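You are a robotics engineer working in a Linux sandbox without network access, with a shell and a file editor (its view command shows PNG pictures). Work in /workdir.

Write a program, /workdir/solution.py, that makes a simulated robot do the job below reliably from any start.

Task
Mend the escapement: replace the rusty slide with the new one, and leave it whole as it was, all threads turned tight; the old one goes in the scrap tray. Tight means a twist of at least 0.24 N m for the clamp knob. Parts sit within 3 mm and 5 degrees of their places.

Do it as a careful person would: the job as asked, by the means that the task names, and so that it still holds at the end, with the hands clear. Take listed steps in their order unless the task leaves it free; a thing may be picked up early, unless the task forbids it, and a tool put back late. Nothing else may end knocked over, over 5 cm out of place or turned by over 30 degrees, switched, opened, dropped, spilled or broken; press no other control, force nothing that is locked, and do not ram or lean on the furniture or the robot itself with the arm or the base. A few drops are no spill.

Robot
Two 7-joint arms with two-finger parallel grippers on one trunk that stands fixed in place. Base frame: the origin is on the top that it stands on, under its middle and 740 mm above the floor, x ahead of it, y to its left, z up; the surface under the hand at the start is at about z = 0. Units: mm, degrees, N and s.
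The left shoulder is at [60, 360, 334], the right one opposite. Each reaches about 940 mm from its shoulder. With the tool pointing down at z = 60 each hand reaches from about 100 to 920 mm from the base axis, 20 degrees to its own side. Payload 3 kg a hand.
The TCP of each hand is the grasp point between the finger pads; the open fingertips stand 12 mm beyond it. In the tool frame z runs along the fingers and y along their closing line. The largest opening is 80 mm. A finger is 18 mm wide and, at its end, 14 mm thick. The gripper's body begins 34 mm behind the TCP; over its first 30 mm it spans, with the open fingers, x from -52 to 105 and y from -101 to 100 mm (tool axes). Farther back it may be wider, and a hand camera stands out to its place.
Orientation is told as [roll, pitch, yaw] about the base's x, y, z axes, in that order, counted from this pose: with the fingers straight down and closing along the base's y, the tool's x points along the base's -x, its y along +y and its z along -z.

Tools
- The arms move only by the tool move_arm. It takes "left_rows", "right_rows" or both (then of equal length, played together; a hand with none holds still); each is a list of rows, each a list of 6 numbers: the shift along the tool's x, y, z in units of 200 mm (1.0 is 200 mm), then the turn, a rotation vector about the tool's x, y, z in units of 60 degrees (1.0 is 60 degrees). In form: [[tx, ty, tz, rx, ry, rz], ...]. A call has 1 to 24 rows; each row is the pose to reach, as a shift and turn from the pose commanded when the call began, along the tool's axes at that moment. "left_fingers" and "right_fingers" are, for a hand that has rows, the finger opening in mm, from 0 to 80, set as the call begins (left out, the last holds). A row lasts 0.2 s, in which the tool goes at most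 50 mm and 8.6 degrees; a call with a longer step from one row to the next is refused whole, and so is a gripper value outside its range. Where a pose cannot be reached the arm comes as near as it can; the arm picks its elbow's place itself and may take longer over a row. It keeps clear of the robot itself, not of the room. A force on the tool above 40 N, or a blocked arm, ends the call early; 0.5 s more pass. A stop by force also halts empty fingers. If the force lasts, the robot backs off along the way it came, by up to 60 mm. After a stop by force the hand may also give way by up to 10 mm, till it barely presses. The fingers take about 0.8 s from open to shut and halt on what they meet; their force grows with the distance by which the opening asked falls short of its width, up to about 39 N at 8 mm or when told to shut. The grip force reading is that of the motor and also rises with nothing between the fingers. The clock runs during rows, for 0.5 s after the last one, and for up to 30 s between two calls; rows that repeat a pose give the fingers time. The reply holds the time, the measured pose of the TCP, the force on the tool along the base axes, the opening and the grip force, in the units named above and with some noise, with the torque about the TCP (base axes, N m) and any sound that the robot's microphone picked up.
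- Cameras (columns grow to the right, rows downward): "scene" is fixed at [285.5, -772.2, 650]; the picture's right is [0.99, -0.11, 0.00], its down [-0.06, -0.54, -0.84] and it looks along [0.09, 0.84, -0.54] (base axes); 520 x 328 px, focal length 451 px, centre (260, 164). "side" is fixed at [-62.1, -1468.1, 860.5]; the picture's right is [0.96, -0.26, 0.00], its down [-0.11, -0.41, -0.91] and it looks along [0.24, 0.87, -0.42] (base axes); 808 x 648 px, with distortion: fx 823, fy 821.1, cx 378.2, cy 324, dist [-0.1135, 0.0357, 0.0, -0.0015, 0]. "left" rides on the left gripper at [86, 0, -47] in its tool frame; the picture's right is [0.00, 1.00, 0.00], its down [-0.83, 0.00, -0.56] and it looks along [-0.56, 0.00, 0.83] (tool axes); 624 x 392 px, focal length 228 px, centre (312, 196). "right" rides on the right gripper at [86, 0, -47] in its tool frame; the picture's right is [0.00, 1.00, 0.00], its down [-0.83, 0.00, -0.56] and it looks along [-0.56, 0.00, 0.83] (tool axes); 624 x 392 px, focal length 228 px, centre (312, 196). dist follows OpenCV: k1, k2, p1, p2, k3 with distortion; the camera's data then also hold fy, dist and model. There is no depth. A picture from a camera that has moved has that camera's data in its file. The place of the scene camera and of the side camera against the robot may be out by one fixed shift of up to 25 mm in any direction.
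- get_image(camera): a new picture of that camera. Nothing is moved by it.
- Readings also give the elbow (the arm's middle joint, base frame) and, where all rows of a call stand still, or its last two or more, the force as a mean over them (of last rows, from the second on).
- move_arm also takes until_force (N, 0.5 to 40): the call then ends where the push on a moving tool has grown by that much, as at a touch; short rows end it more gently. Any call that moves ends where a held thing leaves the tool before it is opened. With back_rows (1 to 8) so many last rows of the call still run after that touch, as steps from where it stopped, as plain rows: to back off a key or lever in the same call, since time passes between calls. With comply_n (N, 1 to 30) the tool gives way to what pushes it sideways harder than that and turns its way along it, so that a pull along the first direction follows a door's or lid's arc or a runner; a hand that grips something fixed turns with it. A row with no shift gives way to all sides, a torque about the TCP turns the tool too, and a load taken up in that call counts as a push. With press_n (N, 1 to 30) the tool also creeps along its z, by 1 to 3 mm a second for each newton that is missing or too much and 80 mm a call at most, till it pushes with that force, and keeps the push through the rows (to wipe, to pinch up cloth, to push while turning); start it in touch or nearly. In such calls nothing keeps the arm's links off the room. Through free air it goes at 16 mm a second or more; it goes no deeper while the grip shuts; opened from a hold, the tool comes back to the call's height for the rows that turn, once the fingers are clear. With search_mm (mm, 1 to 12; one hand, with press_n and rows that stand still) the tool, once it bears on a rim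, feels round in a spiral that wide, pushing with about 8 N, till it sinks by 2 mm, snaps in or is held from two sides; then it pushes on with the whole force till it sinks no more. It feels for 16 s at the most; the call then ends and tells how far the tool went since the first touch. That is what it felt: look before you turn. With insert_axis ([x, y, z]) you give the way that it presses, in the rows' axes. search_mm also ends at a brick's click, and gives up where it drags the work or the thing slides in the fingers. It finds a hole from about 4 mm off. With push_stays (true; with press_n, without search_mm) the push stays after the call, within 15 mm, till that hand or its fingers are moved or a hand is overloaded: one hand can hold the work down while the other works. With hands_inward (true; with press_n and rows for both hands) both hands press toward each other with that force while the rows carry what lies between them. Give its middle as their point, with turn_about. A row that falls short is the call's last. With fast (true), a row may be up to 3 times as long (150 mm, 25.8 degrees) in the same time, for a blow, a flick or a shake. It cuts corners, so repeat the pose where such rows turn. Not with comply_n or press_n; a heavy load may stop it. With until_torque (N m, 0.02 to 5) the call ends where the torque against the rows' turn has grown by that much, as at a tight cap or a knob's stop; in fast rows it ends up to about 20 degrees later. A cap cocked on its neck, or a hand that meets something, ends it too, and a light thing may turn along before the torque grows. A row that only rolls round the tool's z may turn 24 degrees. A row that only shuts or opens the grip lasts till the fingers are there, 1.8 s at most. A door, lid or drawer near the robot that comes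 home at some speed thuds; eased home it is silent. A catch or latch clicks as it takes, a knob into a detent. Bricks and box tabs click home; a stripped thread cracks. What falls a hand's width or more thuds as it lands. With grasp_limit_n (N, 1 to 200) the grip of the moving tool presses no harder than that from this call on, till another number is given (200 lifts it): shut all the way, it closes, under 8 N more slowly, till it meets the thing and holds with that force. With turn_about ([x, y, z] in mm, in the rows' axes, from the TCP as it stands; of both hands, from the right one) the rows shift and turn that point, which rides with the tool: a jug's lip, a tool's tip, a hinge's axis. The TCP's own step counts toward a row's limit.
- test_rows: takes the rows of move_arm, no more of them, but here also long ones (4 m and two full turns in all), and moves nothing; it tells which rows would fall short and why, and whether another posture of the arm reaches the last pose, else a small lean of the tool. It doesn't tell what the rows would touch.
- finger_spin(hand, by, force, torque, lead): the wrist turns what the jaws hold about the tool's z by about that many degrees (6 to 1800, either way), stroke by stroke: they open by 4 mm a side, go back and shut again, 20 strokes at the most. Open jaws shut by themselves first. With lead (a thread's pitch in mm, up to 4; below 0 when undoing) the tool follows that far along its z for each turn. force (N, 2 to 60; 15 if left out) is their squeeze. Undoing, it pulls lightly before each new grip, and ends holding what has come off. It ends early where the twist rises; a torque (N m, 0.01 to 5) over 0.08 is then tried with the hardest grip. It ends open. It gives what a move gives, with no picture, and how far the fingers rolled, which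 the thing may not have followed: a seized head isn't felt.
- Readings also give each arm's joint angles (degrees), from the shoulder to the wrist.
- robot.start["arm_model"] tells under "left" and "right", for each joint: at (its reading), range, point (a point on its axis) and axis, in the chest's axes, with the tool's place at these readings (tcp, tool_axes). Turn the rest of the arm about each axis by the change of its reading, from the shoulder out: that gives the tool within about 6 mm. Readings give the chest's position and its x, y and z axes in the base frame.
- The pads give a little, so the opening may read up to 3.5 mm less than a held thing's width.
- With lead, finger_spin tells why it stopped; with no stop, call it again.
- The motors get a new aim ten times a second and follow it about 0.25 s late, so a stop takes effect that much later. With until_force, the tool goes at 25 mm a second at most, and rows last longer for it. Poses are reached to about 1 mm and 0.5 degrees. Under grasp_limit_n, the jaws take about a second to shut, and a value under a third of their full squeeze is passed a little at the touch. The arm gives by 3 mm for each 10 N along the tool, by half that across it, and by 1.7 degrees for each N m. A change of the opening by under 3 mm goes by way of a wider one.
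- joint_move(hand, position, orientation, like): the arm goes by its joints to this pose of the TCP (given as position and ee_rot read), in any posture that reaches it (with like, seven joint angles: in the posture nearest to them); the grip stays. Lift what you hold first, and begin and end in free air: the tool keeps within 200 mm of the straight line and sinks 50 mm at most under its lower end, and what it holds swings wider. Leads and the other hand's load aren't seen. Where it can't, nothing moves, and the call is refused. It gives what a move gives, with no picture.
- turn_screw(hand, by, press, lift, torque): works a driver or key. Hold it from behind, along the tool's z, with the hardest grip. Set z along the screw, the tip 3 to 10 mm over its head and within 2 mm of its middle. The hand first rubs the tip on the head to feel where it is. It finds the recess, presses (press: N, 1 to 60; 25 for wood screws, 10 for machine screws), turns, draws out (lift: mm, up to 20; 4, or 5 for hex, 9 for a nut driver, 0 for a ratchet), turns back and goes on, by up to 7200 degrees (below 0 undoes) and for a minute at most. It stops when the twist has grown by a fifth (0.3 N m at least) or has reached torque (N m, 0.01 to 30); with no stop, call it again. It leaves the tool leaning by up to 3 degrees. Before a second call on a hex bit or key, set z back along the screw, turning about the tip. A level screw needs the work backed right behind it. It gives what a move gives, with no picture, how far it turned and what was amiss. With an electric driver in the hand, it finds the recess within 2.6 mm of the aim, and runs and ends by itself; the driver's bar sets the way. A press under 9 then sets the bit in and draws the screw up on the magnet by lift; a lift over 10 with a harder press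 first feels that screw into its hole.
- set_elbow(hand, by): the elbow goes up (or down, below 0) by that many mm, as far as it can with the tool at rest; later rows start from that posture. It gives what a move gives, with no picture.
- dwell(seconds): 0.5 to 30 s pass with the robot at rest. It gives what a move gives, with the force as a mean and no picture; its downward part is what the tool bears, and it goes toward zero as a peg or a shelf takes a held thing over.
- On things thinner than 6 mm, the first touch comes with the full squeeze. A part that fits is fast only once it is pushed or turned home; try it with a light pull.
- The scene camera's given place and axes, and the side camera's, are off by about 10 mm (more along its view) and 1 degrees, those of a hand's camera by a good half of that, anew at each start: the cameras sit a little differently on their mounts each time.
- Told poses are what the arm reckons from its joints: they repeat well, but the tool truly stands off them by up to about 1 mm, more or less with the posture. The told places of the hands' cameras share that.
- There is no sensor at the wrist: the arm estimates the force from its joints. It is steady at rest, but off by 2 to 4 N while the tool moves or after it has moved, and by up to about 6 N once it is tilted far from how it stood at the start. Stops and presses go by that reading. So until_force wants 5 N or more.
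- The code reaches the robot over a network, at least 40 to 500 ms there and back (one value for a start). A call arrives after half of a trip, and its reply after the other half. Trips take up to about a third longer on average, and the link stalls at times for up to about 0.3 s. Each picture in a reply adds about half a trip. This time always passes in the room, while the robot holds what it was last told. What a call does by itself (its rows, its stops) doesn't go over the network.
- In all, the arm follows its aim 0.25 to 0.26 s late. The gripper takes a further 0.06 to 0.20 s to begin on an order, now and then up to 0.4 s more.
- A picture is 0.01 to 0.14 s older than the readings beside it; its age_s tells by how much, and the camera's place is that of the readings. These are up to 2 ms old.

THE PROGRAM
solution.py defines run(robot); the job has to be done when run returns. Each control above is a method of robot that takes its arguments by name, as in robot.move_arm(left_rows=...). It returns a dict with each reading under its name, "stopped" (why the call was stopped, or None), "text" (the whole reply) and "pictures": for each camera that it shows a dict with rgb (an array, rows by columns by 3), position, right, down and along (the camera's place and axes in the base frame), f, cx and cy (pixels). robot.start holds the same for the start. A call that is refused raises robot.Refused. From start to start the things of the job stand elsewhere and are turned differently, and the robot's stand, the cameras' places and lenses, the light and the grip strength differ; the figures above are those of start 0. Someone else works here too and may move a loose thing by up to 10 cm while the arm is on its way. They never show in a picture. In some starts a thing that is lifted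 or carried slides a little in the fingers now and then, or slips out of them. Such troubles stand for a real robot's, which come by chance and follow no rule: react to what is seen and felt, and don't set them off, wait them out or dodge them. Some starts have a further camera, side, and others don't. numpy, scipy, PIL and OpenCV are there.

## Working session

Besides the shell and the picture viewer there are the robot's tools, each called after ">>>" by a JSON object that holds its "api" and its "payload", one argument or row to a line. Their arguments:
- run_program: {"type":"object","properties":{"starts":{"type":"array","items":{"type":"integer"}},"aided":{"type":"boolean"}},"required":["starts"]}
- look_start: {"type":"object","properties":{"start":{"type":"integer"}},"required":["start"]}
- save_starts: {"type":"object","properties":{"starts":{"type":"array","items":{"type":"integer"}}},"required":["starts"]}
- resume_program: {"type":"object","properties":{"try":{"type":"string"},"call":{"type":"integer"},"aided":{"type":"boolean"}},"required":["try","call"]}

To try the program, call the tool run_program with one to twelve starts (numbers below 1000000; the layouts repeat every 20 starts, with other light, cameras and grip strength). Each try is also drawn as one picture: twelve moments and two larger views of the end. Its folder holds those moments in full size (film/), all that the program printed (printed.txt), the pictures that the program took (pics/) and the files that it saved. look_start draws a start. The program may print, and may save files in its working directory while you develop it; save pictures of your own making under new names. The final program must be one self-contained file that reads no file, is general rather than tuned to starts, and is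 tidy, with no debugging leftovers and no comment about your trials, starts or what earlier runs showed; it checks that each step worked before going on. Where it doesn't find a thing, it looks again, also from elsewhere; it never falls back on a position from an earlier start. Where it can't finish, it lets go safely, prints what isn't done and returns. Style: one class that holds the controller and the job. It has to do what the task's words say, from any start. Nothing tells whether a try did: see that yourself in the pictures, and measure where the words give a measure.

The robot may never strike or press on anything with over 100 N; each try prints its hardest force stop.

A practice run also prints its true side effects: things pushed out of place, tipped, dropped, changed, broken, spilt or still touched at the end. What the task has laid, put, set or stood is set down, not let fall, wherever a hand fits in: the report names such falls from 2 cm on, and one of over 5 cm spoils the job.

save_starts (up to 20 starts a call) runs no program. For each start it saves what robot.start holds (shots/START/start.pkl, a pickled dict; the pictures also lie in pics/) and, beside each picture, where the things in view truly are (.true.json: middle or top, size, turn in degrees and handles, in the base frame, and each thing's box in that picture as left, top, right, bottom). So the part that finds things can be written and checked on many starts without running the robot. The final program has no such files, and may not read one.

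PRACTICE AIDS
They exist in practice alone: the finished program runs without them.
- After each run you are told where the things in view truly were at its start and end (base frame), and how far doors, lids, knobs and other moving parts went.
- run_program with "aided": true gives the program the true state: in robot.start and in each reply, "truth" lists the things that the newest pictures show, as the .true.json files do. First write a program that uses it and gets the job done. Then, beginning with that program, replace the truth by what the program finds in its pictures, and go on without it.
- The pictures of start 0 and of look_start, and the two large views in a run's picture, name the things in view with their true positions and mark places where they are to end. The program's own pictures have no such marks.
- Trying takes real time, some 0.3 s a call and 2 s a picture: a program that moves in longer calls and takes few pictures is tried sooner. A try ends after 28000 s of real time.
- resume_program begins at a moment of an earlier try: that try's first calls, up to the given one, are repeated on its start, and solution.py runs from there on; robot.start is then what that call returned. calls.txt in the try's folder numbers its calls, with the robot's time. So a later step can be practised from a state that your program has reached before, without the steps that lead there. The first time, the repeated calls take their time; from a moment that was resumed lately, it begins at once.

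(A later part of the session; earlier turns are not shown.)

```bash
cd /workdir; cmp solution.py dev/job.py && echo same; wc -l dev/job.py; ls; ls dev
```

```text
same
1317 dev/job.py
dev
pics
runs
shots
solution.py
start0
v
L
P.py
R.py
S
V.py
base.py
c1.py
col.py
dr.py
e1.py
e10.py
e11.py
e2.py
e3.py
e4.py
e5.py
e6.py
e7.py
e8.py
e9.py
ed.py
go.py
job.py
job_v1.py
job_v2.py
job_v4.py
job_v5.py
job_v6.py
job_v7.py
kin.py
last.py
mk
mont.py
off.py
reach.py
t1.py
t10.py
t11.py
t12.py
t13.py
t14.py
t2.py
t3.py
t4.py
t5.py
t6.py
t7.py
t8.py
t9.py
tail.txt
tw.py
unused.py
vis.py
wrap.py
x1.py
```

```bash
cd /workdir; sed -n 1,460p dev/job.py
```

```text
"""Mend the escapement: exchange its rusty slide for the new one.

Lengths are in mm, angles in degrees, and poses are 4 x 4 matrices in the base frame.
A part's frame lies in the middle of its underside, with x along its length. The seat
frame lies on the table under the escapement's stud, with x away from the cylinder.
"""

from collections import namedtuple
from itertools import product
from types import SimpleNamespace

import cv2
import numpy as np
from numpy.linalg import inv, norm
from scipy import ndimage
from scipy.optimize import least_squares
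from scipy.spatial.transform import Rotation


def frame(x=0.0, y=0.0, z=0.0, yaw=0.0):
    """A level pose."""
    c, s = np.cos(np.radians(yaw)), np.sin(np.radians(yaw))
    return np.array([[c, -s, 0, x], [s, c, 0, y], [0, 0, 1, z], [0, 0, 0, 1.0]])


def motion(step):
    """The pose given by a shift and a rotation vector."""
    pose = np.eye(4)
    pose[:3, :3] = cv2.Rodrigues(np.radians(np.array(step[3:], float)))[0]
    pose[:3, 3] = step[:3]
    return pose


def step_between(start, end):
    """The shift and rotation vector from one pose to another, in the axes of the first."""
    change = inv(start) @ end
    return np.r_[change[:3, 3], Rotation.from_matrix(change[:3, :3]).as_rotvec(degrees=True)]


def raised(pose, height):
    return frame(z=height) @ pose


def placed(pose, points):
    return np.asarray(points, float) @ pose[:3, :3].T + pose[:3, 3]


def heading(pose):
    return np.degrees(np.arctan2(-pose[0, 1], pose[1, 1]))


def wrapped(angle):
    return (angle + 180) % 360 - 180


def tilt(pose):
    return np.degrees(np.arccos(np.clip(pose[2, 2], -1, 1)))


def levelled(pose, z=0.0):
    return frame(*pose[:2, 3], z, np.degrees(np.arctan2(pose[1, 0], pose[0, 0])))


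def stands(pose):
    """Whether a part is upright on the table."""
    return tilt(pose) < 12 and abs(pose[2, 3]) < 5


def prism(outline, *levels):
    """The corners of a convex solid: an outline repeated at each (height, scale)."""
    return np.array([(x * scale, y * scale, z) for z, scale in levels for x, y in outline])


def rectangle(length, width):
    return [(x * length / 2, y * width / 2) for x in (-1, 1) for y in (-1, 1)]


def ring(angles, radii):
    return np.c_[np.cos(np.radians(angles)) * radii, np.sin(np.radians(angles)) * radii]


def roof(x0, x1, y0, y1, z):
    """Points that cover the top of a block."""
    return np.array([(x, y, z) for x in np.linspace(x0, x1, int((x1 - x0) / 8) + 2)
                     for y in np.linspace(y0, y1, int((y1 - y0) / 8) + 2)])


def turned(part, turn):
    """The change of a part's pose by a rotation vector about its middle."""
    return frame(z=part.middle) @ motion((0, 0, 0, *turn)) @ frame(z=-part.middle)


def settled(part, pose):
    """The pose turned so that the part lies on the side that it would fall to."""
    up = pose[2, :3]
    side = np.arange(3) == np.argmax(abs(up) / np.square(part.size))
    if part.size[0] == part.size[1] and not side[2]:
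        side[:2] = True
    axis = np.cross(up * side, up) / norm(up * side)
    return pose @ turned(part, np.degrees(axis) / np.sinc(np.arcsin(norm(axis)) / np.pi))


# size: length, width and height. middle: the height of the middle of the piece that is gripped.
# grip: the height of the TCP over the underside. seat: the height of the underside in the escapement.
Part = namedtuple('Part', 'name colour size middle grip seat', defaults=(0, 0))
KNOB = Part('clamp knob', 'red', (36, 36, 30), middle=23, grip=19, seat=72.5)
COVER = Part('cover plate', 'blue', (116, 42, 10), middle=5, grip=13.5, seat=63)
OLD_SLIDE = Part('rusty slide', 'rust', (76, 24, 20), middle=10, grip=17, seat=42)
NEW_SLIDE = Part('new slide', 'brass', (76, 24, 20), middle=10, grip=17, seat=42)
TRAY = Part('scrap tray', 'yellow', (150, 110, 30), middle=15)

# For each colour of a part, the convex pieces that have it.
LOBES = np.r_[-30:31:10, 150:211:10]
SOLIDS = {
    KNOB: {'red': [prism(ring(LOBES + turn, 17.5 + 1.5 * np.cos(np.radians(6 * LOBES))),
                         (17.5, 1), (26.6, 1), (30, 0.82)) for turn in (30, 90, 150)],
           'brass': [prism(ring(np.r_[0:360:20], 9), (0, 1), (17.5, 1))]},
    TRAY: {'yellow': [prism(rectangle(150, 100) + rectangle(140, 110), (0, 0.95), (30, 1))]},
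    **{part: {part.colour: [prism(rectangle(*part.size[:2]), (0, 1), (part.size[2], 1))]}
       for part in (COVER, OLD_SLIDE, NEW_SLIDE)}}
CORNERS = {part: np.vstack(sum(solids.values(), [])) for part, solids in SOLIDS.items()}

TRAY_FLOOR = 4.0
TRAY_RIM = np.vstack([roof(-75, 75, y, y + 5, 30) for y in (-55, 50)]
                     + [roof(x, x + 5, -55, 55, 30) for x in (-75, 70)])
CYLINDER_CAPS = np.array([[-74.6, 0.0, 63.0], [-112.6, 0.0, 63.0]])
STUD_TOP = 86.0
OVER_RAILS = 63.7       # the lowest TCP at which the fingertips clear the slide's guide rails
THREAD_START = 80.0
THREAD_PITCH = 1.25
TIGHT = 0.5             # N m; well above the 0.24 that is asked for
ESCAPEMENT = np.vstack([
    roof(-152, 85, -60, 60, 8), *(roof(x - 7, x + 7, y - 7, y + 7, 14) for x in (-138, 71) for y in (-47, 47)),
    roof(-60, 60, -28, 28, 42), roof(-41, 41, -19, 19, 50), roof(-4, 4, -4, 4, STUD_TOP),
    *(roof(x - 8, x + 8, -20, 20, 63) for x in (-50, 50)), *(roof(x - 3, x + 3, -3, 3, 76) for x in (-49, 49)),
    roof(-135, -58, -16, 16, 65), roof(17, 35, 27, 56, 45), roof(32, 48, -57, -28, 30)])
LEAFLET_SIZE = (200.0, 440.0, 270.0)

HANDS = ('left', 'right')
OTHER = {'left': 'right', 'right': 'left'}
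DOWN = np.diag([-1.0, 1.0, -1.0, 1.0])
GAZE = motion([0, 0, 0, 0, 20, 0]) @ DOWN   # leans the hand so that its camera looks down more steeply
REST = {'left': 8.0, 'right': -22.0}        # an idle arm's bearing, at which its shoulder is least in the way
LOOKOUTS = [('right', 320, -70), ('right', 260, -70), ('right', 420, -70), ('right', 500, -330),
            ('left', 340, 100), ('left', 420, -120), ('right', 440, -600), ('left', 330, 560)]
FITTING_TURN = {'left': 0, 'right': 180}    # the hand's yaw on a part that it fits
HAND_BODY = [(-52, 40, 101, -34), (0, 105, 45, -32)]    # in tool axes: from x, to x, half width, z of the underside
HAND_CORNERS = np.array([(x, y, z) for *ends, half, z in HAND_BODY for x in ends for y in (-half, half)])
HAND_HULL = np.vstack([HAND_CORNERS, HAND_CORNERS - (0, 0, 80), prism(ring(np.r_[0:360:45], 55), (-290, 1))])
WRIST = (0.0, 0.0, -207.0)  # in tool axes
WRIST_OFFSET = 88.0         # from there across to the end of the forearm
ARM_LENGTH = 700.0          # from the shoulder to the end of the forearm, with the elbow still bent
LEAN = (-28.0, 55.0)        # how far the hand can lean about its closing line with the fingers near the table
ASKEW = [(0, 0), (10, 0), (-10, 0), (0, 20), (0, -20)]  # rolls and turns off a square grip
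STROKE = (-120.0, 60.0)     # the hand's yaw on the escapement at both ends of a stroke on the knob
MARGIN = 10.0
CARRY_HEIGHT = 60.0
LOOK_HEIGHT = 85.0
MOST_STEPS = 70
MOST_SETBACKS = 20

# How far a fit may move a pose along and about three axes; 0 holds it.
LYING = (50, 50, 0, 0, 0, 50)
LEVEL = (50, 50, 20, 0, 0, 50)
FREE = (50, 50, 50, 50, 50, 50)
HELD = (10, 1.5, 10, 1, 10, 1)

# The share of an outline that a picture has to bear out.
WELL_SEEN = 0.6
HALF_SEEN = 0.35


class EscapementRepair:
    """Takes the escapement apart, swaps the slides and puts it together again.

    A step that goes wrong raises RuntimeError. The hands are then got clear, what is missing is
    looked for, and the job goes on from the state that it is in.
    """

    def __init__(self, robot):
        self.robot = robot
        self.state = dict(robot.start)
        self.aim = {hand: self.tcp(hand) for hand in HANDS}
        self.mount = {}
        self.camera_error = {hand: np.eye(4) for hand in HANDS}
        self.model = robot.start['arm_model']
        self.shoulder = {hand: np.array(self.model[hand]['point'][0][:2]) for hand in HANDS}
        self.seat = {}
        self.leaflet = np.empty((0, 3))
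        self.wall = np.inf
        self.fitted = {KNOB, COVER, OLD_SLIDE}
        self.places = {}    # the poses of loose things
        self.missing = {}   # the last known poses of things that have to be looked for
        self.held = None
        self.scrapped = False
        self.tight = False
        self.stalled = None  # a hand that has fallen short of its goal
        self.choice = None  # the hand and goal last chosen
        self.failed = []    # choices after which something went wrong

    # ---------------------------------------------------------------- moving

    def tcp(self, hand):
        pose = frame(*self.state[hand + '_position'])
        pose[:3, :3] = Rotation.from_euler('xyz', self.state[hand + '_ee_rot'], degrees=True).as_matrix()
        return pose @ DOWN

    def rows(self, hand, poses):
        """The rows that lead through these poses, with turns of over 180 degrees kept whole."""
        rows = [np.zeros(6)]
        for pose in poses:
            step = step_between(self.aim[hand], pose)
            if step[3:] @ rows[-1][3:] < 0 and norm(step[3:] - rows[-1][3:]) > 180:
                step[3:] *= 1 - 360 / norm(step[3:])
            rows.append(step)
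        return [(step / (200, 200, 200, 60, 60, 60)).tolist() for step in rows[1:]]

    def play(self, hand, poses, fingers=None, **options):
        """Runs the hand through closely spaced poses; tells why it stopped early, if it did."""
        if fingers is not None:
            options[hand + '_fingers'] = float(fingers)
        for first in range(0, len(poses), 24):
            batch = poses[first:first + 24]
            self.state.update(self.robot.move_arm(**{hand + '_rows': self.rows(hand, batch)}, **options))
            error = step_between(batch[-1], self.tcp(hand))
            if self.state['stopped'] or norm(error[:3]) > 9 or norm(error[3:]) > 5:
                self.aim[hand] = self.tcp(hand)
                self.stalled = None if self.state['stopped'] else hand
                return self.state['stopped'] or 'out of reach'
            self.aim[hand] = batch[-1]
        return None

    def move(self, hand, *goals, stride=45.0, swing=8.0, **options):
        """Goes straight from goal to goal; tells why it stopped early, if it did."""
        poses, here = [], self.aim[hand]
        for goal in goals:
            step = step_between(here, goal)
            count = int(max(norm(step[:3]) / stride, norm(step[3:]) / swing)) + 1
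            poses += [here @ motion(step * (i + 1) / count) for i in range(count)]
            here = goal
        return self.play(hand, poses, **options)

    def go(self, hand, *goals, **options):
        """A move through free air, which has to arrive. The next one makes up for a share of its error."""
        stopped = self.move(hand, *goals, goals[-1], **options)
        if stopped:
            raise RuntimeError(f'the {hand} hand did not arrive ({stopped})')
        self.aim[hand] = goals[-1] @ motion(0.4 * step_between(goals[-1], self.tcp(hand)))

    def feel(self, hand, goal, beyond=0.0, force=8.0, stride=3.5):
        """Creeps down to the goal, slowest at the end, and a little beyond; tells whether something was touched."""
        here = self.aim[hand]
        step = step_between(here, goal)
        length = max(norm(step[:3]), norm(step[3:]), 1)
        slowly = np.linspace(min(3, length), -beyond, int(beyond / 1.5) + 3)
        to_go = np.r_[np.arange(length - stride, 4.5, -stride), slowly]
        return bool(self.play(hand, [here @ motion(step * (1 - rest / length)) for rest in to_go], until_force=force))

    def descend(self, hand, goal):
        """Creeps down to the goal, which has to be reached."""
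        if self.feel(hand, goal, force=10) and self.tcp(hand)[2, 3] > goal[2, 3] + 2.5:
            raise RuntimeError(f'the {hand} hand was stopped on its way down')

    def rise(self, hand, height):
        """Goes straight up; where the robot's own body is in the way, the rest of the climb veers aside."""
        climb = height - self.aim[hand][2, 3]
        top = self.drawn_in(hand, raised(self.aim[hand], climb))
        if climb > 0 and self.move(hand, raised(self.aim[hand], min(climb, 45)), top, top, stride=20.0):
            obstacles = self.obstacles()
            tops = (self.drawn_in(hand, frame(*aside) @ top)
                    for far in (50, 130) for aside in ring([0, 60, -60, 120, -120], far))
            tops = (pose for pose in tops if self.clearance(hand, pose, obstacles) > MARGIN)
            self.go(hand, next((pose for pose in tops if self.in_reach(hand, [pose])), top), stride=20.0)

    def set_fingers(self, hand, opening, force=200.0):
        self.play(hand, [self.aim[hand]], fingers=opening, grasp_limit_n=force)

    # ---------------------------------------------------------------- planning

    def polar(self, hand, pose):
        """Distance and bearing from the hand's shoulder."""
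        x, y = pose[:2, 3] - self.shoulder[hand]
        return np.hypot(x, y), np.degrees(np.arctan2(y, x))

    def wrist_turn(self, hand, goal):
        """The change of yaw to the goal that suits the last joint, and the room left to that joint."""
        low, high = self.model[hand]['range'][-1]
        sense = np.sign(self.model[hand]['axis'][-1][2])
        sweep = self.polar(hand, goal)[1] - self.polar(hand, self.aim[hand])[1]
        middle = sweep + sense * ((low + high) / 2 - self.state[hand + '_joint angles'][-1])
        off_middle = wrapped(heading(goal) - heading(self.aim[hand]) - middle)
        return middle + off_middle, (high - low) / 2 - abs(off_middle)

    def drawn_in(self, hand, pose):
        """The pose, shifted as far as the arm's length and the wall call for."""
        arm = placed(pose, WRIST) - self.state['chest position'] - self.model[hand]['point'][1]
        across = arm - (arm @ pose[:3, 2]) * pose[:3, 2]
        excess = max(norm(arm - WRIST_OFFSET * across / norm(across)) - ARM_LENGTH, 0)
        pose = frame(*-excess * arm[:2] / norm(arm[:2])) @ pose
        return frame(min(self.wall - placed(pose, HAND_HULL)[:, 0].max(), 0)) @ pose

    def obstacles(self, without=None, robot=False):
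        """Points on top of all that stands on the table."""
        points, poses = [self.leaflet], dict(self.places)
        if self.seat:
            points.append(placed(self.seat['right'], ESCAPEMENT))
            poses.update({part: raised(self.seat['right'], part.seat) for part in self.fitted})
        poses.pop(without, None)
        for part, pose in poses.items():
            x, y, top = np.multiply(part.size, (0.5, 0.5, 1))
            faces = TRAY_RIM if part is TRAY else np.vstack([roof(-x, x, -y, y, z) for z in (0, top)])
            points.append(placed(pose, faces))
        if robot:
            columns = [((0, 0), 48)] + [(shoulder, 70) for shoulder in self.shoulder.values()]
            points += [np.c_[ring(np.r_[0:360:10], radius) + foot, np.full(36, 140)] for foot, radius in columns]
        return np.vstack(points)

    def clearance(self, hand, pose, obstacles, opening=80.0, loaded=False):
        """The gap between the obstacles and the hand, the wrist and the forearm."""
        near = obstacles[norm(obstacles[:, :2] - pose[:2, 3], axis=1) < 300]
        if not len(near):
            return 100.0
        if tilt(pose) < 165:
            near = np.vstack([near - (0, 0, depth) for depth in (0, 18, 36)])
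        boxes = [(-9, 9, opening / 2 + 14, 12), (-13, 13, opening / 2 + 25, -8), (-15, 15, opening / 2 + 45, -20)]
        if loaded:
            load = placed(self.held.pose, CORNERS[self.held.part])
            boxes.append((load[:, 0].min(), load[:, 0].max(), abs(load[:, 1]).max(), load[:, 2].max() + 8))
        x, y, z = placed(inv(pose), near).T
        gaps = [np.maximum([np.maximum(x0 - x, x - x1), abs(y) - half, z - z1], 0)
                for x0, x1, half, z1 in boxes + HAND_BODY]
        wrist = placed(pose, (0, 0, -140))
        inward, aside, up = placed(inv(frame(*wrist, self.polar(hand, pose)[1] + 180)), near).T
        gaps.append(np.maximum([-40 - inward, abs(aside) - 80, 0.6 * np.maximum(inward - 140, 0) - up], 0))
        return norm(gaps, axis=1).min()

    def free_height(self, hand, pose, obstacles):
        """The least height, from that of the pose up, at which the hand and its load are clear."""
        loaded = bool(self.held) and self.held.hand == hand
        while pose[2, 3] < 330 and self.clearance(hand, pose, obstacles, loaded=loaded) < MARGIN:
            pose = raised(pose, 5)
        return pose[2, 3]

    def route(self, hand, goal):
        """Way points to the goal that keep off the shoulder and over the obstacles; a part is carried low."""
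        here = self.aim[hand]
        turn = self.wrist_turn(hand, goal)[0]
        lean = step_between(frame(yaw=turn) @ here, goal) * (0, 0, 0, 1, 1, 1)
        least = min(self.polar(hand, here)[0], self.polar(hand, goal)[0], 380)
        count = min(int(max(norm((goal - here)[:2, 3]) / 40, abs(turn) / 15)) + 1, 20)
        way = []
        for share in np.linspace(0, 1, count + 1):
            reach = (here + share * (goal - here))[:2, 3] - self.shoulder[hand]
            pose = frame(yaw=share * turn) @ here @ motion(share * lean)
            pose[:3, 3] = (*(self.shoulder[hand] + reach * max(least / norm(reach), 1)), 0)
            way.append(pose)
        obstacles = self.obstacles()
        climb = 2 * np.linspace(0, norm((goal - here)[:2, 3]), len(way))
        heights = np.minimum(here[2, 3] + climb, goal[2, 3] + climb[::-1])
        heights = np.clip(heights, CARRY_HEIGHT, CARRY_HEIGHT if self.held else max(here[2, 3], goal[2, 3], 100))
        way = [self.drawn_in(hand, raised(pose, z)) for pose, z in zip(way, heights)]
        heights = np.array([self.free_height(hand, pose, obstacles) for pose in way])
        heights[[0, -1]] = np.maximum(heights[[0, -1]], (here[2, 3], goal[2, 3]))
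        way = [raised(pose, z - pose[2, 3]) for pose, z in zip(way, ndimage.maximum_filter1d(heights, 3))]
        return [way[0], *way, way[-1], goal]

    def comfort(self, hand, goal, obstacles, opening, loaded=False):
        """How well the hand can stand at the goal; below zero it can't."""
        own, other = (min(self.polar(side, goal @ frame(z=z))[0] for z in (-120, -280)) for side in (hand, OTHER[hand]))
        ease = min(self.wrist_turn(hand, goal)[1] - 5, own - 295, (other - 140) / 3,
                   (820 - self.polar(hand, goal)[0]) / 3, 30)
        if ease < 0 or not np.allclose(self.drawn_in(hand, goal), goal):
            return -1.0
        return min(ease, self.clearance(hand, goal, obstacles, opening, loaded) - 3)

    def in_reach(self, hand, poses):
        return 'fall short' not in self.robot.test_rows(**{hand + '_rows': self.rows(hand, poses)})['text']

    def best_in_reach(self, options):
        """Of options with a merit, a hand and a goal, the best one that the hand can come to from above."""
        def demerit(option):
            return 30 * sum(hand == option.hand and (abs(goal - option.goal) < (0.2, 0.2, 0.2, 15)).all()
                            for hand, goal in self.failed) - option.merit

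        for option in sorted(options, key=demerit)[:40]:
            hand = option.hand
            self.turn_to(hand, option.goal)
            if self.in_reach(hand, self.route(hand, raised(option.goal, option.above))[1:-2] + [option.goal]):
                self.choice = hand, option.goal
                return option
        return None

    def travel(self, hand, goal, **options):
        self.go(hand, *self.route(hand, goal), stride=35.0 if self.held else 48.0, **options)

    def stance(self, hand, bearing):
        """The TCP of an arm that stands in an easy posture, high up and facing this way."""
        return np.r_[self.shoulder[hand] + ring([bearing], 440)[0], 450]

    def at_rest(self, hand):
        return norm(self.aim[hand][:3, 3] - self.stance(hand, REST[hand])) < 20

    def swing(self, hand, bearing):
        """Brings a free arm into that posture by its joints, drawn in so that its sweep misses the wall."""
        self.rise(hand, 370)
        sweep = norm(placed(self.aim[hand], HAND_HULL)[:, :2] - self.shoulder[hand], axis=1).max()
        excess = self.shoulder[hand][0] + sweep - self.wall
        if excess > 0:
            self.go(hand, frame(*ring([self.polar(hand, self.aim[hand])[1]], -excess)[0]) @ self.aim[hand])
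        facing = bearing * np.sign(self.model[hand]['axis'][0][2])
        self.state.update(self.robot.joint_move(
            hand=hand, position=self.stance(hand, bearing).tolist(), orientation=[0.0, 0.0, float(bearing)],
            like=[float(facing), 0.0, 0.0, 120.0, 0.0, 70.0, 0.0]))
        self.aim[hand] = self.tcp(hand)
        if self.state['stopped']:
            raise RuntimeError(f'the {hand} arm was stopped in its swing')

    def turn_to(self, hand, goal):
        """Puts the other arm to rest. If this one is free and twisted away from the goal, swings it round."""
        other, bearing = OTHER[hand], self.polar(hand, goal)[1]
        if not self.at_rest(other):
            self.swing(other, REST[other])
        shoulder, _, twist = self.state[hand + '_joint angles'][:3]
        facing = bearing * np.sign(self.model[hand]['axis'][0][2])
        if not self.held and (abs(twist) > 75 or (self.aim[hand][2, 3] > 370 and abs(facing - shoulder) > 35)):
            self.swing(hand, bearing)

    # ---------------------------------------------------------------- seeing

    @staticmethod
    def told_pose(picture):
        pose = frame(*picture['position'])
        pose[:3, :3] = Rotation.from_matrix(np.c_[picture['right'], picture['down'], picture['along']]).as_matrix()
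        return pose

    def look(self, hand):
        """A new picture from the hand's camera, with a mask and a strength for each colour."""
        picture = self.robot.get_image(camera=hand)['pictures'][hand]
        r, g, b = cv2.split(cv2.GaussianBlur(np.asarray(picture['rgb'], np.float32), (0, 0), 0.7) + 6)
        glare = np.maximum(np.minimum(r, g) - max(200, np.percentile(g, 80) + 25), 0)
        r, b = r / np.median(r / g), b / np.median(b / g)
        u, v = np.log(r / g), np.log(b / g)
        colours = {
            'blue': ((v - u > 0.45) & (v > 0.18), b - r),
            'red': ((u > 0.3) & (v > -0.3 * u - 0.02), r - g),
            'rust': ((u > 0.22) & (u < 0.8) & (v < -0.4 * u) & (u + 0.7 * v > 0), r - 1.3 * g + 0.3 * b),
            'brass': (((v < -0.33) & (u > 0.02) & (u + 0.7 * v < 0)) | (glare > 10),
                      np.maximum((r + g) / 2 - b, 0) + 2 * glare),
            'yellow': ((v < -1.0) & (u < 0.5), g - b)}
        return SimpleNamespace(hand=hand, told=self.told_pose(picture), focal=picture['f'], grey=g,
                               centre=np.array([picture['cx'], picture['cy']]) - 0.5, colours=colours, blobs={})

    def camera(self, view):
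        return view.told @ self.camera_error[view.hand]

    def project(self, view, points):
        camera = self.camera(view)
        local = (points - camera[:3, 3]) @ camera[:3, :3]
        return local[:, :2] / np.maximum(local[:, 2:], 5) * view.focal + view.centre
```

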